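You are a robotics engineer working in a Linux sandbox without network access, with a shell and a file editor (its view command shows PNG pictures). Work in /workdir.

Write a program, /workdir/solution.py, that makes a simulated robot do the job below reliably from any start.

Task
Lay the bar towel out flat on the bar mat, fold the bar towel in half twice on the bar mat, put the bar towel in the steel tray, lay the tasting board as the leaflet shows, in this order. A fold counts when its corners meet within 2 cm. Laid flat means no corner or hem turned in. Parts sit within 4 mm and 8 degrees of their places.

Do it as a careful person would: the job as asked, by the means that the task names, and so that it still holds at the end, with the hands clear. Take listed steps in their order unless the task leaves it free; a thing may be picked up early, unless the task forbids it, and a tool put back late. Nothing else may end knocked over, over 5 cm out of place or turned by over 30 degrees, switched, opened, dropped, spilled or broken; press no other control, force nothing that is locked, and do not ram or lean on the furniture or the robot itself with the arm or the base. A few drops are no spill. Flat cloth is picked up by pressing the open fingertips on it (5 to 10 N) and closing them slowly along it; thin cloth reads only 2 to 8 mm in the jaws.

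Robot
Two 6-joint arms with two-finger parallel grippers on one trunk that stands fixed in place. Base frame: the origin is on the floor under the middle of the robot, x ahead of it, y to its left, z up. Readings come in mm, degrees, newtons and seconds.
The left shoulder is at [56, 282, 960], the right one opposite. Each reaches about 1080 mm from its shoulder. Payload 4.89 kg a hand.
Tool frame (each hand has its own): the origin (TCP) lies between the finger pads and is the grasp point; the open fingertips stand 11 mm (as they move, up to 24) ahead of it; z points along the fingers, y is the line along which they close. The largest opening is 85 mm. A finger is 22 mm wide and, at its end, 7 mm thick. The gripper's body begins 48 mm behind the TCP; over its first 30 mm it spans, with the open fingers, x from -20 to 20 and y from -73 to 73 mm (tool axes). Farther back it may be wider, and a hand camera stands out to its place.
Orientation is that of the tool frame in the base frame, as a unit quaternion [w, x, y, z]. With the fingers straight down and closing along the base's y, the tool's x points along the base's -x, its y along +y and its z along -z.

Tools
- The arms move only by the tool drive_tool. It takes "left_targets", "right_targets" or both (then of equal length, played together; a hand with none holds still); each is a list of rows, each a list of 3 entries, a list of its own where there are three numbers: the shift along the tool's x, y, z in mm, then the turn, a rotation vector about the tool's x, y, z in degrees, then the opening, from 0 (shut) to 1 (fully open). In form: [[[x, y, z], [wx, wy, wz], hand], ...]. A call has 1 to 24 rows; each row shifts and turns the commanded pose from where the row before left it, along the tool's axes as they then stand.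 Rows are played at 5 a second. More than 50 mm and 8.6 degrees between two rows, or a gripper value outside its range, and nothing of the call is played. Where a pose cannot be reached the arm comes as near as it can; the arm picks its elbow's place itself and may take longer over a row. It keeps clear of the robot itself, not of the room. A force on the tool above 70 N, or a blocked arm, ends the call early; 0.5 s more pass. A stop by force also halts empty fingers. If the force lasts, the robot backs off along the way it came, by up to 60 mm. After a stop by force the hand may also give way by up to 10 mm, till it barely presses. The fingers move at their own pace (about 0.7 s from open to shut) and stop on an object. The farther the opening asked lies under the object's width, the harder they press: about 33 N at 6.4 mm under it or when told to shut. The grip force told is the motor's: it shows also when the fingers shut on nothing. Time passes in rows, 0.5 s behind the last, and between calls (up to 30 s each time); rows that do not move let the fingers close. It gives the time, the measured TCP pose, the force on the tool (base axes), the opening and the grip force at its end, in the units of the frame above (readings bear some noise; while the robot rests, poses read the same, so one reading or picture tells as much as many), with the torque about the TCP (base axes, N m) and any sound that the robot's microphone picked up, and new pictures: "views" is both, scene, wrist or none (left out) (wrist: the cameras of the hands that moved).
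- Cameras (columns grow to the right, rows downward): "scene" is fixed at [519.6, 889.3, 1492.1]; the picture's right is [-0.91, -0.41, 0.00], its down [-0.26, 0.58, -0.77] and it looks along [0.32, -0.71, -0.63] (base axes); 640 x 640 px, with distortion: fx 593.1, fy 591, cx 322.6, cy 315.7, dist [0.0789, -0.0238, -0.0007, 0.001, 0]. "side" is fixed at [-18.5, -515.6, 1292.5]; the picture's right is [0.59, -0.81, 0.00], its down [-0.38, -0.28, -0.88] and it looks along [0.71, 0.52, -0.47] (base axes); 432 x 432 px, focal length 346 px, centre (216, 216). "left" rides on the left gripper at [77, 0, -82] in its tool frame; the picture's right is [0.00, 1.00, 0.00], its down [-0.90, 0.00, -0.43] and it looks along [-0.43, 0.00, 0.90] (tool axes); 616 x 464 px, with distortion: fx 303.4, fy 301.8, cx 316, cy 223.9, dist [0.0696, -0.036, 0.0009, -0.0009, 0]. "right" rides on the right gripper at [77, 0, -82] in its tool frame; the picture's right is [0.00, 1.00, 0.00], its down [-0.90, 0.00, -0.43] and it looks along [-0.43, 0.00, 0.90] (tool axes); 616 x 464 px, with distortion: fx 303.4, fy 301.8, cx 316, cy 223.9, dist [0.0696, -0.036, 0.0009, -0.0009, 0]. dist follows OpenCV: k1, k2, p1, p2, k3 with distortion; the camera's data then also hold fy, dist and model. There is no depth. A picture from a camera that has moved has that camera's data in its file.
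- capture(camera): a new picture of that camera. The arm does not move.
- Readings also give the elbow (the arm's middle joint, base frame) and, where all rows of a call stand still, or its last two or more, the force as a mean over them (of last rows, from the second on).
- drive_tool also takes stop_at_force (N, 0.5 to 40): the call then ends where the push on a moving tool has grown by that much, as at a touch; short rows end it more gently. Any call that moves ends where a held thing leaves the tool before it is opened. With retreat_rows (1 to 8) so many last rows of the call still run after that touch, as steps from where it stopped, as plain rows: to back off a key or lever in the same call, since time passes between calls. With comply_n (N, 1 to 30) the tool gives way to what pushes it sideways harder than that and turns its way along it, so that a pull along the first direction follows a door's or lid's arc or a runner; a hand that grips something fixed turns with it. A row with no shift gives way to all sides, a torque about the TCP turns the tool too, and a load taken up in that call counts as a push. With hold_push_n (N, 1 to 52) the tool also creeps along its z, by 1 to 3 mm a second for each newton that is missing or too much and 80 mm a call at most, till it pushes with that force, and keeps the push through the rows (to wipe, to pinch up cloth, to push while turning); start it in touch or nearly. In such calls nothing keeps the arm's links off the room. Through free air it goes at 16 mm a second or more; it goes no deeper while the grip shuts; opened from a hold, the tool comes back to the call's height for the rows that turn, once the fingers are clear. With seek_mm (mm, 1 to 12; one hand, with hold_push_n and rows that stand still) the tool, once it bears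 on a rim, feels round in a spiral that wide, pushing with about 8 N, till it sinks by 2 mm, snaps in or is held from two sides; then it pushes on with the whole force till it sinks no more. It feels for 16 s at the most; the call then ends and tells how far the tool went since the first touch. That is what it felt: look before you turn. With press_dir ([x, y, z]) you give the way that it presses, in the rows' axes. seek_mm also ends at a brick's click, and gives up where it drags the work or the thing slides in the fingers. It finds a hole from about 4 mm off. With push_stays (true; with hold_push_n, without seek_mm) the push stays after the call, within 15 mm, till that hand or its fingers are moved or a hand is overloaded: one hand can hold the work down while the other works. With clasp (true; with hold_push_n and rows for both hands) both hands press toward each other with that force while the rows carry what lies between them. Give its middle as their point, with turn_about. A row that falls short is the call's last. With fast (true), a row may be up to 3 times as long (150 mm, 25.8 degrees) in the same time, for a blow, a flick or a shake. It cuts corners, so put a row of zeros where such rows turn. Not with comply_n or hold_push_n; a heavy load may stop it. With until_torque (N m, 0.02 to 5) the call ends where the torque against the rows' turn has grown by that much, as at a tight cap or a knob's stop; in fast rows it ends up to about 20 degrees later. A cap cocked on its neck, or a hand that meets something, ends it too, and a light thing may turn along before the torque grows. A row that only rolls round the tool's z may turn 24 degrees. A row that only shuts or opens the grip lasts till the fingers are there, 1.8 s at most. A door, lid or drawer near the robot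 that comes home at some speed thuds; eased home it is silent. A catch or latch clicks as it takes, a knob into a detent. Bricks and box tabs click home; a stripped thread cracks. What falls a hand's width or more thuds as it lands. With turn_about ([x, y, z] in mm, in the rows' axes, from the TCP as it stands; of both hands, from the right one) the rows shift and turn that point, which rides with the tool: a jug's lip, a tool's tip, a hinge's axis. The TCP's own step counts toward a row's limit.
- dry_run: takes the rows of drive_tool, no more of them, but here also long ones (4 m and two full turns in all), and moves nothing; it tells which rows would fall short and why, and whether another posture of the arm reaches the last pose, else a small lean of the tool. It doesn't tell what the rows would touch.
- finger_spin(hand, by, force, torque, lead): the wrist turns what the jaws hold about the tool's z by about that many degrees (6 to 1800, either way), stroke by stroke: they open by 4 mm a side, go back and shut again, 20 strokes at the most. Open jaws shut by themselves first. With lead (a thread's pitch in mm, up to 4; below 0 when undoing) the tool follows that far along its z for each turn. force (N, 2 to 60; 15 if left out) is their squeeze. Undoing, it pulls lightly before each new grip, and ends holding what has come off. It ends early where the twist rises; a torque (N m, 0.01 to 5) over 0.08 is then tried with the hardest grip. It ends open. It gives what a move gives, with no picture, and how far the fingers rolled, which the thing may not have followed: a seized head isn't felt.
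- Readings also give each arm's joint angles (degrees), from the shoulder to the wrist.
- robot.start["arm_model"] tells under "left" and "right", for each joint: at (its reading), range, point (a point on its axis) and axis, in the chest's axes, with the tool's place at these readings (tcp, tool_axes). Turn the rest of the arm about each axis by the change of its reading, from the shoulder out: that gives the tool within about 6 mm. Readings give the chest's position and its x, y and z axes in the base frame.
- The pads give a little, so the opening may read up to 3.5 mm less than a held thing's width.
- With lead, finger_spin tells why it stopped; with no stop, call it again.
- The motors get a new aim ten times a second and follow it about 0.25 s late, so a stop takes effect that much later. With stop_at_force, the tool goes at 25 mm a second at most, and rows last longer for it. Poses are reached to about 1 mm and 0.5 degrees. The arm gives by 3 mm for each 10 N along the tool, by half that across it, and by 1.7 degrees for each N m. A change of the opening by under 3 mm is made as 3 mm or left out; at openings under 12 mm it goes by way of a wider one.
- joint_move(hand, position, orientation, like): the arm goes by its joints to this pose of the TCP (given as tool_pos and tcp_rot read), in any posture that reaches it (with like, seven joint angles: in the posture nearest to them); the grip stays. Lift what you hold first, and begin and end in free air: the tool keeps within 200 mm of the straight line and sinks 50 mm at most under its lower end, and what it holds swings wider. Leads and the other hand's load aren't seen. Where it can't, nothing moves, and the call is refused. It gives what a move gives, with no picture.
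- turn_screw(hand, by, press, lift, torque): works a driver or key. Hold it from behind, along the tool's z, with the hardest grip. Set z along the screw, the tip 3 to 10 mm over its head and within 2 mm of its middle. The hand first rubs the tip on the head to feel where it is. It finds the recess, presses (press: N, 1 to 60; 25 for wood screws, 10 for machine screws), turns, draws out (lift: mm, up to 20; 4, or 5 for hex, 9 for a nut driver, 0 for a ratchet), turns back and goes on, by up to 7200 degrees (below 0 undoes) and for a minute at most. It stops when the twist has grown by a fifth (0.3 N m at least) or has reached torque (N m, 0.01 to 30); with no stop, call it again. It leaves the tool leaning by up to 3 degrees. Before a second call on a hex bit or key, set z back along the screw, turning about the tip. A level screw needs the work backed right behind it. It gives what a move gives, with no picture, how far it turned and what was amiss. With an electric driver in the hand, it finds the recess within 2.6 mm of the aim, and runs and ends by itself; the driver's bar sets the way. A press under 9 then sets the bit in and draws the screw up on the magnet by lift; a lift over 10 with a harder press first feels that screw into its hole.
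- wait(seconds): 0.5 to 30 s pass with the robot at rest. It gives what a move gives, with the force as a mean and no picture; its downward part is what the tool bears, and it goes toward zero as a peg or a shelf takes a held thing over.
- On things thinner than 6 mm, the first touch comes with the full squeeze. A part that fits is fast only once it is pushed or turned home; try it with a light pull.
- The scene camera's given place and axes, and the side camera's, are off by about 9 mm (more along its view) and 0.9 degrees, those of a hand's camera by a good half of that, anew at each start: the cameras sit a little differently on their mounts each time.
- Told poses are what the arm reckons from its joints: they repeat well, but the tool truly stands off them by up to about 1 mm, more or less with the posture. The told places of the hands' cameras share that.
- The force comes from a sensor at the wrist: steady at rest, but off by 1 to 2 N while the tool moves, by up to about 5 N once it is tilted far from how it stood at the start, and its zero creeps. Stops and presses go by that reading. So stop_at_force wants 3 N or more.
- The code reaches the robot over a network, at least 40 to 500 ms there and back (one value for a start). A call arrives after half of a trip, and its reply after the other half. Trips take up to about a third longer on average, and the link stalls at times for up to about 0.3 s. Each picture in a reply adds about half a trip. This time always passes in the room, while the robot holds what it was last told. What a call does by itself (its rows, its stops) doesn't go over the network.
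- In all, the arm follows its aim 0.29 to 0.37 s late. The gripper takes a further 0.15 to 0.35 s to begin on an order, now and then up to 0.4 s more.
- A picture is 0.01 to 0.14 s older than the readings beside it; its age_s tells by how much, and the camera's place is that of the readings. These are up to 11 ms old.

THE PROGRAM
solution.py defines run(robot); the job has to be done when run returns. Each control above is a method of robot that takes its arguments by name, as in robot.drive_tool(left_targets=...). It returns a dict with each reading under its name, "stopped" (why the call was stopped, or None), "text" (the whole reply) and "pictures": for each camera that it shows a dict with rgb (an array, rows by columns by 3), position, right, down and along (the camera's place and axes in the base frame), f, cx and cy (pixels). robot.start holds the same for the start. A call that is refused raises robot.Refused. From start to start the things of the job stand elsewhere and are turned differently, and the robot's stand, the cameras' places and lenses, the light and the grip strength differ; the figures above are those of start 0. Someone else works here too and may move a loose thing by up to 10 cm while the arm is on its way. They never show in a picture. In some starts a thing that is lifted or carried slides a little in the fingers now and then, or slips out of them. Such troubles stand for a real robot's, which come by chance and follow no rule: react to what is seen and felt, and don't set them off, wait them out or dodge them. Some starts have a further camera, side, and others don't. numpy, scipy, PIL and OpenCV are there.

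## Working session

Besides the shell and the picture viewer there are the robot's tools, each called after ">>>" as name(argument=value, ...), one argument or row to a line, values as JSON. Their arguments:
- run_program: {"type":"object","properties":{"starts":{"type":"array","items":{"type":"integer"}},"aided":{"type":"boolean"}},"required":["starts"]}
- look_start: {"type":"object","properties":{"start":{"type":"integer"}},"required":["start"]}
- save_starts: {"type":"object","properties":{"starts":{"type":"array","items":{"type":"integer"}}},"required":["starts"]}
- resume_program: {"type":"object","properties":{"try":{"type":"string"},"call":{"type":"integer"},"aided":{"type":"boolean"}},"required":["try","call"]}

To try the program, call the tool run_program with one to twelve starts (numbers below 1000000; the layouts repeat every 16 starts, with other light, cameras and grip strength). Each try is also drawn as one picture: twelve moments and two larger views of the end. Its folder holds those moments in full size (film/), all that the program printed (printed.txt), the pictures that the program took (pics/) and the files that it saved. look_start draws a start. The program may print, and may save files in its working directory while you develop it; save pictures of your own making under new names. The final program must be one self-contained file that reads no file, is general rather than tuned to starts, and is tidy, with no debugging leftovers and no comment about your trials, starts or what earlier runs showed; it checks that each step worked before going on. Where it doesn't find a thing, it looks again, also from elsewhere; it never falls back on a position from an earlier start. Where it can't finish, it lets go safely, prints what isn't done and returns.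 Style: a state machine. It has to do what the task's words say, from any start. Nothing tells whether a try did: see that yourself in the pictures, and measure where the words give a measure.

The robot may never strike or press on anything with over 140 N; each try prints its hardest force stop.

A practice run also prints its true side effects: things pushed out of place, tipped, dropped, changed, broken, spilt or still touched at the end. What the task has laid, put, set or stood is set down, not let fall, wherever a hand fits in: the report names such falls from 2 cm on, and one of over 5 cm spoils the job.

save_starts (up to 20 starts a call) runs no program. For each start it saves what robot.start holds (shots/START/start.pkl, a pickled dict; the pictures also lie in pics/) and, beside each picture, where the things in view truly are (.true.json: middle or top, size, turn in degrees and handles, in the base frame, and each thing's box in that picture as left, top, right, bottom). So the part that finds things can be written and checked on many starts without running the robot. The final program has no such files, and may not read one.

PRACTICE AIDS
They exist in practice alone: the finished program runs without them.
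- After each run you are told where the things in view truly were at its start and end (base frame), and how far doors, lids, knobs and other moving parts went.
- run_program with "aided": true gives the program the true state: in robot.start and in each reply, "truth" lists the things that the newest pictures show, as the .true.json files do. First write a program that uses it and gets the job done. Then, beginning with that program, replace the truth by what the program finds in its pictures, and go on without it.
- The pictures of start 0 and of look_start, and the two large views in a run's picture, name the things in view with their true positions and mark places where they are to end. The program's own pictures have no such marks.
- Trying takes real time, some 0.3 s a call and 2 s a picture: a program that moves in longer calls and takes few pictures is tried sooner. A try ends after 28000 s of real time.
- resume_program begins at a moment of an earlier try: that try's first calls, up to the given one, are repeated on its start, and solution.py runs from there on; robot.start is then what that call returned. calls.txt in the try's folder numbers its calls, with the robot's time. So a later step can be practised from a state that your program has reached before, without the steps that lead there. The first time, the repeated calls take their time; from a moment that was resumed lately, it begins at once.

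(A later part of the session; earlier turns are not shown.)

```bash
cd /workdir && ls && ls src dev && wc -l src/*.py dev/final.py && cat dev/boardtest.py
```

```text
dev
old
pics
runs
shots
solution.py
src
start0
view
dev:
__pycache__
base.py
batch.py
bdata.py
boardtest.py
bsum.py
build.py
closes.py
data.py
ex.py
fake.py
final.py
finds.py
fold2.py
folds.py
full.py
harness.py
last.sh
main.py
mont.py
outl.py
outl1.py
pick.py
queue.txt
scoops.py
see.sh
stages.py
sum.py
t_cal.py
t_col.py
t_empty.py
t_pair.py
t_plan.py
t_tilt.py
t_tow.py
vis.py
xlay.py

src:
a_geometry.py
b_camera.py
c_arms.py
d_towel_sight.py
e_survey.py
f_towel_work.py
g_flatten.py
h_fold.py
i_things.py
j_board.py
k_job.py
z_dev.py
   116 src/a_geometry.py
   199 src/b_camera.py
   166 src/c_arms.py
    99 src/d_towel_sight.py
    57 src/e_survey.py
   156 src/f_towel_work.py
   224 src/g_flatten.py
   207 src/h_fold.py
   175 src/i_things.py
   417 src/j_board.py
   105 src/k_job.py
     3 src/z_dev.py
  1875 dev/final.py
  3799 total
import sys
sys.path.insert(0,'/workdir/dev')
from harness import *
def run(robot):
    spy=begin(robot); job=Job(spy); arms=job.arms; rnd=random.Random(START)
    job.step(); c=job.cloth; mat=c.mat; w=job.laying
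    pickle.dump((mat,arms.mounts,arms.balance),open('cal.pkl','wb'))
    cur=[None]; sight=w.sight; put=w.put; puts=[0]; done=set()
    def tr(n):
        o=spy.truth.get(n); return o and (o['centre'],o['yaw'],o['tilt'])
    def sight2(part,others):
        cur[0]=f'{part.colour} {part.kind.name}'; v=sight(part,others); log('   true',cur[0],tr(cur[0])); return v
    drops={'black name block',rnd.choice(COLOURS)+rnd.choice([' taster glass',' name block'])} if START%4 else set()
    def put2(part,grip,wary):
        if time.time()-T0>1000: raise Trouble('time')
        if cur[0] not in drops or cur[0] in done: return put(part,grip,wary)
        done.add(cur[0])
        f=rnd.uniform(0,1); tip=arms.tip('left')+(0,0,90); goal=grip.at(vec(w.seat(part.kind,part.colour)[:2],w.table+CLEAR,part.kind.yaw))
        w.move(To(tip),To(tip+f*(goal.tip-tip),turn((0,1,0),rnd.choice([-25,25]))@arms.axes('left'))); w.move(To(gap=85),To(rows=6),look=True); log('DROPPED',round(f,2),tr(cur[0])); w.release(65); return False
    w.sight=sight2; w.put=put2
    def sn(t):
        if not isinstance(t,str): return
        if t not in ('hover','lying'): spy.capture(camera='left')
        log('  ',t,tr(cur[0]),'tip',arms.tip('left').round(1).tolist())
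    main.snapshot=sn
    try:
        t=c.find_towel()
        s=Stance(mat.world((-160,0)),mat.angle,300); c.stroke(s,s.but(20))
        if t.outline[:,1].max()>-20 and t.outline[:,1].min()<260:
            h='left' if t.middle[1]>0 else 'right'; c.park(OTHER[h])
            p=t.plan.points[np.unravel_index(t.depth.argmax(),t.depth.shape)]; ax=arms.leaning(h,vec(p,mat.z+90))
            arms.move({h:[To(vec(p,mat.z+90),ax,50),To(vec(p,mat.z+25))]}); arms.move({h:[To(rows=8),To(gap=14,rows=5)]},hold_push_n=7); c.clamp([h])
            arms.move({h:[To(by=(0,0,200)),To(vec(800,-170,1000),hand_axes(0,10)),To(vec(800,-200,790),step=20)]}); c.let_go([h])
            arms.move({h:To(*c.lookout(h))})
        job.state=State.LEAFLET
        while job.state is not State.DONE:
            log('STATE',job.state.name); job.step()
    except Trouble as e: log('TROUBLE',e)
    except Exception: log(traceback.format_exc())
    job.clear_hands()
    for n in spy.truth:
        if 'glass' in n or 'block' in n or 'board' in n: log('FINAL',n,tr(n) if 'centre' in spy.truth[n] else spy.truth[n])
    log('END',spy.t,time.time()-T0)
```

```bash
cd /workdir && cat src/a_geometry.py src/b_camera.py src/c_arms.py
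```

```text
"""Lay a bar towel flat, fold it twice, put it in the tray, then lay the tasting board.

Everything is found with the two hand cameras. Lengths are mm, angles degrees, forces N.
"""
import itertools
import math
from collections import Counter
from dataclasses import dataclass, replace
from enum import Enum
from functools import cached_property

import cv2
import numpy as np
from scipy.ndimage import gaussian_filter1d, map_coordinates
from scipy.optimize import least_squares
from scipy.spatial.transform import Rotation

HANDS = ("left", "right")
SIDE = {"left": 1, "right": -1}
OTHER = {"left": "right", "right": "left"}


class Trouble(Exception):
    """A step cannot be finished."""


# ---------------------------------------------------------------- geometry

def vec(*parts):
    return np.hstack(parts).astype(float)


def length(v):
    return float(np.linalg.norm(v))


def unit(v):
    return np.asarray(v, float) / max(length(v), 1e-9)


def heading(v):
    return math.degrees(math.atan2(v[1], v[0]))


def toward(angle):
    return vec(math.cos(math.radians(angle)), math.sin(math.radians(angle)))


def left_of(v):
    return vec(-v[1], v[0])


def wrap(angle, period=360):
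    return (angle + period / 2) % period - period / 2


def turn(axis, angle):
    return Rotation.from_rotvec(unit(axis) * math.radians(angle)).as_matrix()


def hand_axes(yaw=0.0, lean=0.0, way=None):
    """Tool axes for fingers that point down, leaning toward the heading `way`.

    At yaw 0 they close along the base's y and the camera looks ahead; it also leans that way by default.
    """
    ahead = toward(yaw if way is None else way)
    return turn((ahead[1], -ahead[0], 0), lean) @ turn((0, 0, 1), yaw) @ np.diag([-1.0, 1.0, -1.0])


@dataclass
class Box:
    """A level rectangle: its middle, the heading of its first side, both sides, its height."""
    middle: np.ndarray
    angle: float
    size: np.ndarray
    z: float = 0.0

    @property
    def axes(self):
        return np.array([toward(self.angle), toward(self.angle + 90)])

    def local(self, points):
        return (np.asarray(points)[..., :2] - self.middle) @ self.axes.T

    def world(self, points):
        return self.middle + np.asarray(points, float) @ self.axes

    def corners(self):
        return self.world(np.array([[1, 1], [-1, 1], [-1, -1], [1, -1]]) * self.size / 2)

    def outside(self, points):
        """How far the points lie outside; below zero inside."""
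        return (np.abs(self.local(points)) - self.size / 2).max(-1)


def fit_box(points, tolerance=3.0):
    """The rectangle that most of an outline follows, with the share of the outline that does."""
    centre = np.median(points, axis=0)
    best = (-1, None)
    for angle in np.arange(-45, 45, 1.0):
        box = Box(centre, angle, np.zeros(2))
        local = box.local(points)
        votes, limits = 0, []
        for axis, sign in itertools.product((0, 1), (1, -1)):
            counts = np.bincount(np.maximum(sign * local[:, axis], 0).astype(int), minlength=12)
            counts = gaussian_filter1d(np.r_[0, counts[1:]].astype(float), tolerance / 2, mode="constant")
            votes += counts.max()
            limits.append(sign * (counts.argmax() + 0.5))
        if votes > best[0]:
            high, low = vec(limits[0::2]), vec(limits[1::2])
            best = (votes, vec(box.world((high + low) / 2), angle, high - low))
    fit = least_squares(lambda q: Box(q[:2], q[2], q[3:]).outside(points), best[1],
                        loss="cauchy", f_scale=tolerance / 2)
    return Box(fit.x[:2], fit.x[2], fit.x[3:]), float(np.mean(np.abs(fit.fun) < tolerance))


# ---------------------------------------------------------------- pictures

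FINGER_ROW = 0.585      # share of a hand picture's height below which the fingers may hide things


class View:
    """A hand camera's picture.

    `mount` is the shift and turn by which the camera sits off its told place; `balance` undoes its colour cast.
    """

    def __init__(self, picture, mount=None, balance=1.0):
        mount = np.zeros(6) if mount is None else mount
        told = np.array([picture["right"], picture["down"], picture["along"]], float)
        self.picture, self.balance = picture, balance
        self.position = vec(picture["position"]) + mount[:3] @ told
        self.axes = Rotation.from_rotvec(np.radians(mount[3:])).as_matrix() @ told
        self.focal = vec(picture["f"], picture.get("fy", picture["f"]))
        self.centre = vec(picture["cx"], picture["cy"])
        self.dist = vec(picture.get("dist", np.zeros(5)))

    @cached_property
    def rgb(self):
        return (np.asarray(self.picture["rgb"]) * self.balance).astype(np.float32)

    def project(self, points):
        q = (np.asarray(points, float) - self.position) @ self.axes.T
        depth = np.maximum(q[..., 2], 1e-3)
        x, y = q[..., 0] / depth, q[..., 1] / depth
        r2 = np.minimum(x * x + y * y, 2.2)
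        k1, k2, p1, p2, k3 = self.dist
        gain = 1 + r2 * (k1 + r2 * (k2 + r2 * k3))
        bent = np.stack([x * gain + 2 * p1 * x * y + p2 * (r2 + 2 * x * x),
                         y * gain + 2 * p2 * x * y + p1 * (r2 + 2 * y * y)], -1)
        return bent * self.focal + self.centre

    def rays(self, pixels):
        plain = (np.asarray(pixels, float).reshape(-1, 1, 2) - self.centre) / self.focal
        plain = cv2.undistortPoints(plain, np.eye(3), self.dist).reshape(-1, 2)
        return np.c_[plain, np.ones(len(plain))] @ self.axes

    def on_level(self, pixels, z):
        """Where the pixels' rays meet the height z."""
        rays = self.rays(pixels)
        return self.position[:2] + rays[:, :2] * ((z - self.position[2]) / rays[:, 2:])

    def sees(self, pixels, margin=3):
        """Whether the pixels lie in the picture and clear of the open fingers."""
        rows, columns = self.rgb.shape[:2]
        u, v = pixels[..., 0], pixels[..., 1]
        between = (np.abs(u - self.centre[0]) < 0.11 * columns) & (v < 0.85 * rows)
        return (u > margin) & (u < columns - margin) & (v > margin) & ((v < FINGER_ROW * rows) | between)

    def sample(self, points, image=None):
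        """The picture's values at points of the room (rows by columns by 3), and which of them it sees."""
        pixels = self.project(points).astype(np.float32)
        image = self.rgb if image is None else image
        return cv2.remap(image, pixels[..., 0], pixels[..., 1], cv2.INTER_LINEAR), self.sees(pixels)


def at_height(points, z):
    points = np.asarray(points, float)
    return np.concatenate([points, np.broadcast_to(z, points.shape[:-1])[..., None]], -1)


class Plan:
    """What a view shows of a level, drawn to scale: columns along the base's x, rows along its y."""

    def __init__(self, view, middle, reach, z, step=1.0):
        self.origin, self.step = vec(middle) - reach, step
        x, y = (np.arange(0, 2 * r, step) for r in np.broadcast_to(reach, 2))
        self.points = self.origin + np.stack(np.meshgrid(x, y), -1)
        self.rgb, self.seen = view.sample(at_height(self.points, z))

    def at(self, image, points):
        """Values of an image of this plan at points of the level."""
        cells = ((np.asarray(points) - self.origin) / self.step).astype(np.float32)
        flat = cells.reshape(-1, 1, 2) if cells.ndim < 3 else cells
        values = cv2.remap(image.astype(np.float32), flat[..., 0], flat[..., 1], cv2.INTER_LINEAR)
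        return values.reshape(cells.shape[:-1] + image.shape[2:])

    def outline(self, mask):
        """The outline of the mask's largest part, counter-clockwise, or None."""
        contours, _ = cv2.findContours(mask.astype(np.uint8), cv2.RETR_EXTERNAL, cv2.CHAIN_APPROX_NONE)
        if not contours:
            return None
        contour = max(contours, key=cv2.contourArea)
        points = self.origin + contour[:, 0] * self.step
        return points if cv2.contourArea(contour, oriented=True) > 0 else points[::-1]


def blur(image, sigma):
    return cv2.GaussianBlur(image.astype(np.float32), (0, 0), sigma)


def disc(radius):
    return cv2.getStructuringElement(cv2.MORPH_ELLIPSE, (2 * int(radius) + 1,) * 2)


def opened(mask, radius):
    return cv2.morphologyEx(mask.astype(np.uint8), cv2.MORPH_OPEN, disc(radius)) > 0


def warmth(rgb):
    """Near zero on grey things and about 0.7 on the wood, in light or shade."""
    return np.log((rgb[..., 0] + 4.0) / (rgb[..., 2] + 4.0))


def greenness(rgb):
    """Near one on the towel; near zero or below on other things."""
    red, green, blue = np.moveaxis(np.log(rgb + 2.0), -1, 0)
    return np.minimum((green - red) / 0.5, np.minimum(green - blue, 0.8 - (green - blue)) / 0.33)


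# ---------------------------------------------------------------- the mat, and the cameras' mounts

def find_mat(view, z):
    """The large, dark, plain grey rectangle that a view shows at about the height z."""
    plan = Plan(view, view.on_level([view.centre * (1, 0.65)], z)[0], 420, z, step=2.0)
    rgb = blur(plan.rgb, 1.2)
    warm, light = warmth(rgb), np.log(rgb.sum(-1) + 10)
    busy = blur(np.abs(light - blur(light, 3)), 3) > 0.035
    plain = plan.seen & (warm < 0.33) & (greenness(rgb) < 0.4) & ~busy
    depth = cv2.distanceTransform(np.pad(plain, 1).astype(np.uint8), cv2.DIST_L2, 5)[1:-1, 1:-1]
    if depth.max() * plan.step < 50:
        return None
    core = depth > 0.7 * depth.max()
    seed = plan.points[np.unravel_index(depth.argmax(), depth.shape)]
    wood = warm > np.median(warm[core]) + 0.25
    spokes = np.array([toward(a) for a in np.arange(0, 360, 0.5)])
    points = seed + spokes[:, None] * np.arange(30, 420.0)[:, None]
    hits = plan.at(wood & plan.seen, points) > 0.5
    rim = points[np.arange(len(spokes)), hits.argmax(1)][hits.any(1)]
    if len(rim) < 200:
        return None
    mat, share = fit_box(rim, 4.0)
    mat.z = z
    return mat if share > 0.5 and mat.size.min() > 200 else None


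def mat_edge_pixels(view, mat, reach):
    """Pixels at which the mat's top gives way to the wood, each with the side that it belongs to."""
    offsets = np.arange(-reach - 4, reach + 4.01, 0.25)
    pixels, sides = [], []
    for axis, sign in itertools.product((0, 1), (1, -1)):
        if sign * mat.local(view.position)[axis] > mat.size[axis] / 2 + 40:
            continue
        along = np.arange(-mat.size[1 - axis] / 2 + 15, mat.size[1 - axis] / 2 - 15, 5.0)
        local = np.zeros((len(along), len(offsets), 2))
        local[..., axis] = sign * (mat.size[axis] / 2 + offsets)
        local[..., 1 - axis] = along[:, None]
        points = at_height(mat.world(local), mat.z)
        colours, seen = view.sample(points)
        profile = gaussian_filter1d(warmth(colours), 2, axis=1)
        inner, outer = profile[:, :10].mean(1), profile[:, -10:].mean(1)
        good = seen.all(1) & (outer - inner > 0.25) & (outer - inner < 1.1) & (inner < 0.35)
        share = np.clip((profile - inner[:, None]) / np.maximum(outer - inner, 0.1)[:, None], 0, 1)
        edge = np.clip((1 - np.clip(2 * share - 0.5, 0, 1)).sum(1), 0, len(offsets) - 1)
        found = points[:, 0] + (points[:, 1] - points[:, 0]) * (edge[:, None] - 0.5)
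        pixels += list(view.project(found[good]))
        sides += [(axis, sign)] * int(good.sum())
    return np.array(pixels).reshape(-1, 2), np.array(sides, int).reshape(-1, 2)


def colour_balance(view, mat):
    """The gains that make the mat neutral grey in this camera."""
    colours, seen = view.sample(at_height(mat.world(np.mgrid[-20:21, -20:21].T / 45 * mat.size), mat.z))
    grey = np.median(colours[seen & (greenness(colours) < 0.3)], 0)
    return grey.mean() / grey


def calibrate(pictures, mat, touched):
    """Fit the mat's place and both cameras' mounts so that all (hand, picture) pairs agree on its edges.

    The mat's height is fitted too, unless it has been `touched`.
    """
    def unpack(q):
        return {"left": q[:6], "right": q[6:12]}, Box(q[12:14], q[14], q[15:17], mat.z if touched else q[17])

    def misfit(q, edges):
        mounts, box = unpack(q)
        parts = [q[:12] / np.tile([5, 5, 8, 0.5, 0.5, 0.5], 2), (q[17:] - mat.z) / 100]
        for (hand, picture), (pixels, sides) in zip(pictures, edges):
            if len(pixels):
                view = View(picture, mounts[hand])
                points = view.on_level(pixels, box.z)
                off = sides[:, 1] * box.local(points)[np.arange(len(sides)), sides[:, 0]] - box.size[sides[:, 0]] / 2
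                parts.append(off * 300 / np.linalg.norm(at_height(points, box.z) - view.position, axis=1))
        return np.concatenate(parts)

    q = vec(np.zeros(12), mat.middle, mat.angle, mat.size, mat.z)
    for reach, scale in ((30, 5.0), (12, 2.0), (4, 1.0), (3, 0.7)):
        mounts, box = unpack(q)
        edges = [mat_edge_pixels(View(picture, mounts[hand]), box, reach) for hand, picture in pictures]
        fit = least_squares(misfit, q, args=(edges,), loss="soft_l1", f_scale=scale, x_scale="jac", max_nfev=25)
        q = fit.x
    return *unpack(q), float(np.median(np.abs(fit.fun[13:]))) if len(fit.fun) > 300 else math.inf


# ---------------------------------------------------------------- arms

TIP = 24.0              # the shut fingertips stand this far ahead of the TCP
WIDEST = 85.0
FINGER_WIDTH = 22.0
WRIST = 266.0           # the wrist lies this far behind the fingertips
UPPER_ARM, FOREARM, WRIST_OFFSET, WRIST_LINK = 425.0, 392.0, 134.0, 100.0
WRIST_BEND = 267.0      # the most that the wrist bends up from the forearm, with a margin
ROWS_A_CALL = 24


def tip_retreat(gap):
    """How far the fingertips draw back as the grip opens."""
    return 13 * (gap / WIDEST) ** 2


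@dataclass
class To:
    """A waypoint for a hand's fingertips; what is left out stays as it is."""
    tip: np.ndarray = None
    axes: np.ndarray = None
    gap: float = None
    by: tuple = (0, 0, 0)
    rows: int = 1
    step: float = 45.0


class Arms:
    def __init__(self, robot):
        self.robot = robot
        self.reply = robot.start
        self.gap = {hand: min(robot.start[hand + "_opening"], WIDEST) for hand in HANDS}
        self.mounts = {hand: np.zeros(6) for hand in HANDS}
        self.balance = {hand: 1.0 for hand in HANDS}
        chest, chest_axes = vec(robot.start["chest position"]), np.array(robot.start["chest axes"])
        self.shoulder = {}
        for hand in HANDS:
            joints = chest + np.array(robot.start["arm_model"][hand]["point"]) @ chest_axes
            self.shoulder[hand] = vec(joints[0, :2], joints[1, 2])

    def axes(self, hand):
        w, x, y, z = self.reply[hand + "_tcp_rot"]
        return Rotation.from_quat([x, y, z, w]).as_matrix()

    def tip(self, hand):
        return vec(self.reply[hand + "_tool_pos"]) + TIP * self.axes(hand)[:, 2]

    def opening(self, hand):
        return self.reply[hand + "_opening"]

    def force(self, hand):
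        return vec(self.reply[hand + "_ft_force"])

    def holds(self, hand):
        return self.gap[hand] < self.opening(hand) - 0.6

    def wrist(self, hand, tip, axes):
        """The wrist's place, the axis of its bend, and the level line square to the arm that points inward."""
        place = vec(tip) - WRIST * axes[:, 2]
        span = (place - self.shoulder[hand])[:2]
        skew = math.degrees(math.asin(min(WRIST_OFFSET / length(span), 1)))
        inward = vec(toward(heading(span) + SIDE[hand] * (skew - 90)), 0)
        return place, SIDE[hand] * unit(np.cross(inward, axes[:, 2])), inward

    def roll(self, hand, tip, axes):
        """How far the last joint is turned from the middle of its range."""
        bend = self.wrist(hand, tip, axes)[1] @ axes
        return -heading((-bend[0], bend[1]))

    def links(self, hand, tip, axes):
        """Balls (middles, radii) that cover the arm and its hand in this pose, or None if it is out of reach."""
        shoulder, up = self.shoulder[hand], vec(0, 0, 1)
        wrist, bend, inward = self.wrist(hand, tip, axes)
        knuckle = wrist - WRIST_LINK * bend
        end = knuckle - WRIST_OFFSET * inward
        distance = length(end - shoulder)
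        if distance > UPPER_ARM + FOREARM - 8 or length((wrist - shoulder)[:2]) < 2 * WRIST_OFFSET:
            return None
        along = (distance ** 2 + UPPER_ARM ** 2 - FOREARM ** 2) / (2 * distance)
        line = (end - shoulder) / distance
        elbow = shoulder + along * line + math.sqrt(UPPER_ARM ** 2 - along ** 2) * unit(up - line * line[2])
        outward = SIDE[hand] * np.cross(up, inward)
        forearm = heading(((end - elbow)[2], (end - elbow) @ outward)) % 360
        if forearm + heading((bend @ outward, bend[2])) > WRIST_BEND:
            return None
        palm = vec(tip) - 85 * axes[:, 2]
        parts = [(shoulder + WRIST_OFFSET * inward, elbow + WRIST_OFFSET * inward, 65), (elbow, end, 50),
                 (end, knuckle, 55), (knuckle, wrist, 55), (wrist - 25 * axes[:, 2], palm - 40 * axes[:, 2], 52),
                 (palm - 45 * axes[:, 1], palm + 45 * axes[:, 1], 28), (palm, vec(tip), 22),
                 (palm - 30 * axes[:, 2], palm - 30 * axes[:, 2] + 80 * axes[:, 0], 32)]
        return (np.vstack([np.linspace(a, b, 8) for a, b, _ in parts]), np.repeat([r for _, _, r in parts], 8))

    def reaches(self, hand, tip, axes):
        return self.links(hand, tip, axes) is not None

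    def clearance(self, poses):
        """The room left between the two arms at {hand: (tip, axes)}; far below zero if one is out of reach."""
        left, right = (self.links(hand, *poses.get(hand, (self.tip(hand), self.axes(hand)))) for hand in HANDS)
        if left is None or right is None:
            return -1000.0
        return float((np.linalg.norm(left[0][:, None] - right[0], axis=2) - left[1][:, None] - right[1]).min())

    def leaning(self, hand, tip, yaw=0.0, least=0.0):
        """Axes at this yaw that lean just enough to reach the tip, with both fingertips level; or None."""
        outward = toward(yaw) @ (vec(tip) - self.shoulder[hand])[:2]
        for lean in np.arange(least, 36, 3.0):
            axes = hand_axes(yaw, math.copysign(lean, outward))
            if self.reaches(hand, tip, axes):
                return axes
        return None

    def rows_for(self, paths):
        """The rows that take each hand through its waypoints, all hands in step, and the TCP's place after each."""
        state = {hand: (self.tip(hand), self.axes(hand), self.gap[hand]) for hand in paths}
        rows, places = {hand: [] for hand in paths}, {hand: [] for hand in paths}
        for waypoints in itertools.zip_longest(*paths.values(), fillvalue=To()):
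            count, legs = 1, {}
            for hand, goal in zip(paths, waypoints):
                tip, axes, gap = state[hand]
                state[hand] = ((tip if goal.tip is None else vec(goal.tip)) + goal.by,
                               axes if goal.axes is None else goal.axes, gap if goal.gap is None else goal.gap)
                shift = state[hand][0] - tip - TIP * (state[hand][1] - axes)[:, 2]
                spin = Rotation.from_matrix(axes.T @ state[hand][1]).as_rotvec(degrees=True)
                roll = self.roll(hand, *state[hand][:2]) - self.roll(hand, tip, axes)
                if abs(roll) > 120 and length(spin) > 120 and roll * (axes @ spin)[2] < 0:
                    spin *= 1 - 360 / length(spin)
                legs[hand] = (tip - TIP * axes[:, 2], axes, gap, shift, spin)
                count = max(count, goal.rows, math.ceil(length(shift) / goal.step), math.ceil(length(spin) / 8.4))
            for (hand, (place, axes, gap, shift, spin)), i in itertools.product(legs.items(), range(count)):
                now = axes @ Rotation.from_rotvec(spin * i / count, degrees=True).as_matrix()
                opening = (gap + (state[hand][2] - gap) * (i + 1) / count) / WIDEST
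                rows[hand].append([(shift @ now / count).tolist(), (spin / count).tolist(),
                                   float(np.clip(opening, 0, 1))])
                places[hand].append(place + shift * (i + 1) / count)
        return rows, places

    def move(self, paths, look=False, **options):
        """Play {hand: waypoints}. True unless the move was stopped or fell short."""
        rows, places = self.rows_for({hand: [way] if isinstance(way, To) else way for hand, way in paths.items()})
        total = len(next(iter(rows.values())))
        for first in range(0, total, ROWS_A_CALL):
            last = min(first + ROWS_A_CALL, total)
            part = {hand + "_targets": rows[hand][first:last] for hand in rows}
            self.reply = self.robot.drive_tool(views="wrist" if look and last == total else "none", **part, **options)
            for hand in rows:
                self.gap[hand] = rows[hand][last - 1][2] * WIDEST
            off = max(length(self.reply[hand + "_tool_pos"] - places[hand][last - 1]) for hand in rows)
            if self.reply["stopped"] or (off > 10 and "hold_push_n" not in options):
                return False
        return True

    def picture(self, hand):
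        shown = self.reply.get("pictures") or {}
        return shown[hand] if hand in shown else self.robot.capture(camera=hand)["pictures"][hand]

    def view(self, hand):
        return View(self.picture(hand), self.mounts[hand], self.balance[hand])

    def look(self, poses):
        """Take empty hands to {hand: (tip, axes)}, open them and give their views."""
        for _ in range(3):
            if self.move({hand: [To(tip, axes, WIDEST), To()] for hand, (tip, axes) in poses.items()}, look=True):
                break
        return [self.view(hand) for hand in poses]
```

```bash
cd /workdir && cat src/i_things.py src/k_job.py src/z_dev.py
```

```text
# ---------------------------------------------------------------- seeing rigid things

COLOURS = ("yellow", "red", "black", "blue")
BOARD_SIZE, BOARD_HEIGHT, SLOT_RIM = vec(110, 270), 22.5, 7.5
WELL_ROW, SLOT_ROW, WELL_DEPTH = 18.0, -36.0, 12.5
COLUMNS = vec(99, 33, -33, -99)
BLOCK_SIZE, SLOT_SIZE = vec(12, 44.5, 32), vec(14, 46)
GLASS_SIZE = vec(47, 47, 72)
TRAY_SIZE, TRAY_HEIGHT = vec(190, 240), 22.0
MAT_THICKNESS = 4.0
FAINT, LIKELY, SURE = 0.35, 0.5, 0.7    # scores of a thing that is seen


def ramp(values, none, full):
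    return np.clip((values - none) / (full - none), 0, 1)


def likeness(view, colour):
    """For each pixel: how much it looks like this colour, from 0 to 1; the deepest black goes higher."""
    red, green, blue = np.moveaxis(np.log(blur(view.rgb, 0.7) + 4), -1, 0)
    reddish, yellowish = red - green, green - blue
    wood = (np.abs(reddish - 0.25) < 0.15) & (np.abs(yellowish - 0.25) < 0.15)
    wood = wood if wood.any() else ~wood
    light, warm = red - np.median(red[wood]), reddish + yellowish - np.median((reddish + yellowish)[wood])
    plain = ramp(reddish, 0.75, 0.55) * ramp(yellowish, 0.9, 0.7) * ramp(reddish + yellowish, -0.6, -0.35)
    return {"yellow": lambda: ramp(yellowish - np.maximum(reddish, 0.25), 0.15, 0.5),
            "red": lambda: ramp(reddish, 0.36, 0.58) * ramp(yellowish - reddish, 0.1, -0.1),
            "blue": lambda: ramp(reddish + yellowish, -0.15, -0.5),
            "black": lambda: cv2.erode(plain, disc(2)) * np.clip(-1.3 * (light + np.maximum(warm, -0.5)), 0, 2.5),
            "steel": lambda: ramp(reddish + yellowish, 0.33, 0.2) * ramp(reddish, -0.25, -0.15),
            "bright": lambda: 4 * green}[colour]().astype(np.float32)


def ring(radius, z, middle=(0, 0)):
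    return np.array([vec(middle + radius * toward(angle), z) for angle in range(0, 360, 12)])


def rectangle(size, z, middle=(0, 0)):
    return at_height(Box(vec(middle), 0, vec(size)).corners(), z)


def edges_of(faces, spacing=4.0):
    """Points along the edges of flat faces, which run counter-clockwise as seen from outside.

    Each comes with its edge's direction, its face's normal and that of the face beyond the edge, if there is one.
    """
    normals = [unit(np.cross(face[1] - face[0], face[2] - face[1])) for face in faces]
    sides = {(tuple(a), tuple(b)): normal
             for face, normal in zip(faces, normals) for a, b in zip(face, np.roll(face, -1, 0))}
    rows = []
    for (a, b), normal in sides.items():
        run = vec(b) - a
        count = max(round(length(run) / spacing), 1)
        rows += [(a + run * (i + 0.5) / count, unit(run), normal, sides.get((b, a), np.zeros(3))) for i in range(count)]
    return np.array(rows)


def hole(face):
    """The edges of a hole of this outline."""
    return edges_of([face]) * np.array([1, -1, 1, 1])[:, None]


def walls(lower, upper):
    return [np.array([lower[i - 1], lower[i], upper[i], upper[i - 1]]) for i in range(len(lower))]


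GLASS = edges_of(walls(ring(21.7, 24), ring(23.8, 40)) + walls(ring(23.8, 40), ring(23.3, 56)), 6)
GLASS_BODY = edges_of(walls(ring(19, 0), ring(21.7, 24)) + walls(ring(21.7, 24), ring(22.5, 72))
                      + [ring(22.5, 72), ring(19, 0)[::-1]], 6)
LABELS = edges_of(walls(rectangle((BLOCK_SIZE[0], 35), 16), rectangle((BLOCK_SIZE[0], 35), 24))[0::2], 3)
BLOCK = edges_of(walls(rectangle(BLOCK_SIZE[:2], 0), rectangle(BLOCK_SIZE[:2], BLOCK_SIZE[2]))
                 + [rectangle(BLOCK_SIZE[:2], BLOCK_SIZE[2]), rectangle(BLOCK_SIZE[:2], 0)[::-1]])
TRAY = edges_of([rectangle(TRAY_SIZE, TRAY_HEIGHT)], 10)
BOARD_SIDES = edges_of(walls(rectangle(BOARD_SIZE, 0), rectangle(BOARD_SIZE, BOARD_HEIGHT)), 8)
BOARD = np.vstack([edges_of([rectangle(BOARD_SIZE, BOARD_HEIGHT)], 8), BOARD_SIDES[BOARD_SIDES[:, 0, 2] == 0]])
SEATS = np.vstack([BOARD]
                  + [hole(ring(22.5, BOARD_HEIGHT, (WELL_ROW, y))) for y in COLUMNS]
                  + [hole(rectangle(SLOT_SIZE, BOARD_HEIGHT + SLOT_RIM, (SLOT_ROW, y))) for y in COLUMNS])


def dot(a, b):
    return np.einsum("...i,...i", a, b)


def grid(*ranges):
    return np.array(list(itertools.product(*ranges)), float)


def placed(places):
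    """Origins and axes of things at rows of (x, y, z, heading)."""
    return places[:, :3], Rotation.from_rotvec(places[:, 3:] * (0, 0, 1), degrees=True).as_matrix()


class Matcher:
    """Tells how well views show a thing of a given colour in one pose or another."""

    def __init__(self, views, colour):
        self.views = views
        self.images = [np.dstack([likeness(view, colour), np.log(blur(view.rgb, 0.7) + 12)]) for view in views]

    def scores(self, edges, origins, axes, reach):
        """From 0 to 1 for each pose: the contrast across the thing's outline, `reach` to either side of it."""
        offsets, tangents, faces, beyond = edges.swapaxes(0, 1)[:, None] @ axes.swapaxes(1, 2)
        points = origins[:, None] + offsets
        total, count, whole = 0.0, 0.0, 0.0
        for view, image in zip(self.views, self.images):
            sight = view.position - points
            shown = (dot(faces, sight) > 0) & (dot(beyond, sight) <= 0)
            outward = np.cross(tangents, sight)
            outward *= reach / np.sqrt(dot(outward, outward))[..., None]
            (inner, seen), (outer, _) = view.sample(points - outward, image), view.sample(points + outward, image)
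            change = inner - outer
            contrast = 0.7 * np.tanh(1.5 * change[..., 0]) / np.tanh(1.5)
            contrast += 0.3 * np.tanh(2 * np.sqrt(dot(change[..., 1:], change[..., 1:])))
            total += (contrast * (shown & seen)).sum(1)
            count += (shown & seen).sum(1)
            whole += shown.mean(0).sum() / len(self.views)
        return total / np.maximum(count + 1, whole * min(0.6 * len(self.views), 1.5))

    def refine(self, edges, start, spans, poses_of=placed):
        """The best values within about their spans of `start`, by ever finer grids, and their score."""
        best, steps = vec(start), vec(spans) / 2
        while steps[:2].max() > 0.08:
            tried = best + grid(*[np.arange(-2, 3) * step if step else [0] for step in steps])
            best = tried[self.scores(edges, *poses_of(tried), max(steps[:2].max(), 0.8)).argmax()]
            steps = steps / 2
        return best, float(self.scores(edges, *poses_of(best[None]), 2.0)[0])

    def search(self, edges, area, step, angles, rise=0):
        """The best (x, y, z, heading) in an area and its score; z is the area's, give or take `rise`."""
        spots = area.world(grid(*[np.arange(-side / 2, side / 2, step) for side in area.size]))
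        middles = at_height(spots, area.z + edges[:, 0, 2].mean())[None]
        votes = np.zeros(len(spots))
        for view, image in zip(self.views, self.images):
            sizes = np.sort(np.ptp(edges[:, 0, :2], axis=0)) * view.focal[0] / (view.position[2] - area.z)
            narrow, wide = (np.ones((int(size) + 1,) * 2) for size in sizes * (1, 1.3))
            stands_out, seen = view.sample(middles, cv2.dilate(image[..., 0], narrow) - cv2.erode(image[..., 0], wide))
            votes += seen[0] * (np.minimum(stands_out[0], 1) - 0.65)
        places = np.array([vec(spot, area.z, angle) for spot in spots[votes > 0] for angle in angles])
        if not len(places):
            return vec(area.middle, area.z, 0), 0.0
        for some, kept in ((edges[::5], 300), (edges, 1)):
            scores = np.concatenate([self.scores(some, *placed(places[i:i + 300]), step)
                                     for i in range(0, len(places), 300)])
            places = places[np.argsort(-scores)[:kept]]
        return self.refine(edges, places[0], (step, step, rise, np.ptp(angles[:2])))


def order_on_leaflet(view):
    """The colours of the name blocks in the leaflet's view from above, from the robot's left; or None."""
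    images = {colour: likeness(view, colour) for colour in COLOURS}
    blobs = []
    for colour in ("yellow", "red", "blue"):
        _, _, stats, middles = cv2.connectedComponentsWithStats((images[colour] > 0.5).astype(np.uint8))
        blobs += [(colour, middle) for (_, _, wide, high, area), middle in zip(stats, middles)
                  if 40 < area < 1500 and wide > 1.5 * high]
    along = np.linspace(-0.22, 0.22, 7)
    best, order = 0.6, None
    for (first, a), (second, b) in itertools.combinations(blobs, 2):
        for row in itertools.permutations(COLOURS) if first != second else ():
            pitch = (b - a) / (row.index(second) - row.index(first))
            if not 15 < pitch[0] < 90 or abs(pitch[1]) > 0.6 * pitch[0]:
                continue
            marks = []
            for i, colour in enumerate(row):
                middle = a + (i - row.index(first)) * pitch
                inside = middle + along[:, None] * pitch
                around = np.vstack([inside + 0.25 * left_of(pitch), inside - 0.25 * left_of(pitch),
                                    middle + 0.5 * np.array([pitch, -pitch])])
                inner, outer = (map_coordinates(images[colour], pixels.T[::-1], order=1) for pixels in (inside, around))
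                marks.append(inner.mean() - outer.mean())
            if min(marks) > best:
                best, order = min(marks), row if view.axes[0, 1] < 0 else row[::-1]
    note('leaflet', best, order)
    return order


# ---------------------------------------------------------------- the job

class State(Enum):
    SURVEY = "find the bar mat"
    FLATTEN = "lay the bar towel flat on the bar mat"
    FIRST_FOLD = "fold the bar towel in half"
    SECOND_FOLD = "fold the bar towel in half again"
    STOW = "put the bar towel in the steel tray"
    LEAFLET = "find the tasting board and read the leaflet"
    GLASSES = "seat the taster glasses"
    BLOCKS = "seat the name blocks"
    DONE = "done"


MOST_VISITS = 8


class Job:
    """The state machine. Each state's method does that step, looks whether it worked and gives the next state."""

    def __init__(self, robot):
        self.arms = Arms(robot)
        self.state = State.SURVEY
        self.visits = Counter()
        self.cloth = self.laying = self.towel = None

    def step(self):
        self.visits[self.state] += 1
        if self.visits[self.state] > MOST_VISITS:
            raise Trouble(f"too many tries to {self.state.value}")
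        print(f"{self.arms.reply['time']:.0f} s: {self.state.value}")
        self.state = getattr(self, self.state.name.lower())()

    def survey(self):
        mat = survey(self.arms)
        self.cloth, self.laying = Folding(self.arms, mat), Laying(self.arms, mat)
        self.cloth.feel_table_edge()
        return State.FLATTEN

    def flatten(self):
        self.towel = self.cloth.flatten()
        return State.FIRST_FOLD

    def folded(self, towel, size):
        """The folded towel's rectangle if it is neat, judged a little less strictly with each new try; or None."""
        return neatly_folded(towel, size, self.cloth.mat.angle, 0.6 * (self.visits[self.state] - 1))

    def first_fold(self):
        self.cloth.fold_first(self.towel)
        self.towel = self.folded(self.cloth.see(), HALVED)
        return State.SECOND_FOLD if self.towel else State.FLATTEN

    def second_fold(self):
        halved = self.towel
        self.cloth.fold_second(halved)
        self.towel = self.folded(self.cloth.see(10), QUARTERED)
        return State.STOW if self.towel and halved.outside(self.towel.corners()).max() < 10 else State.FLATTEN

    def stow(self):
        tray = self.cloth.find_tray()
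        self.cloth.stow(self.towel, tray)
        stowed = self.folded(self.cloth.see_closely("right", tray.middle, 10), QUARTERED)
        if stowed and tray.outside(stowed.corners()).max() < 0:
            return State.LEAFLET
        self.towel = self.folded(self.cloth.see(10), QUARTERED)
        return State.STOW if self.towel and self.cloth.mat.outside(self.towel.corners()).max() < 0 else State.FLATTEN

    def leaflet(self):
        self.cloth.park("right")
        self.laying.find_board()
        self.laying.read_leaflet()
        return State.GLASSES

    def glasses(self):
        self.laying.lay(GLASSES)
        return State.BLOCKS if self.laying.check_seats(GLASSES) else State.GLASSES

    def blocks(self):
        self.laying.lay(BLOCKS)
        return State.DONE if self.laying.check_seats(BLOCKS) else State.BLOCKS

    def clear_hands(self):
        """Set down whatever a hand still holds, open it and raise it."""
        arms = self.arms
        for hand in HANDS:
            if arms.holds(hand):
                arms.move({hand: To(by=(0, 0, -450), step=5)}, stop_at_force=4)
                arms.move({hand: [To(gap=min(arms.opening(hand) + 15, WIDEST)), To(rows=4)]})
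            arms.move({hand: To(by=(0, 0, max(arms.shoulder[hand][2] + 50 - arms.tip(hand)[2], 0)))})


def run(robot):
    job = Job(robot)
    try:
        while job.state is not State.DONE:
            job.step()
        print("The job is done.")
    except (Trouble, robot.Refused) as trouble:
        steps = list(State)
        print(f"Stopped: {trouble}. Not done:", "; ".join(step.value for step in steps[steps.index(job.state):-1]))
    job.clear_hands()


def note(*a): pass
def snapshot(t): pass
def remedy(w,t): return False
```

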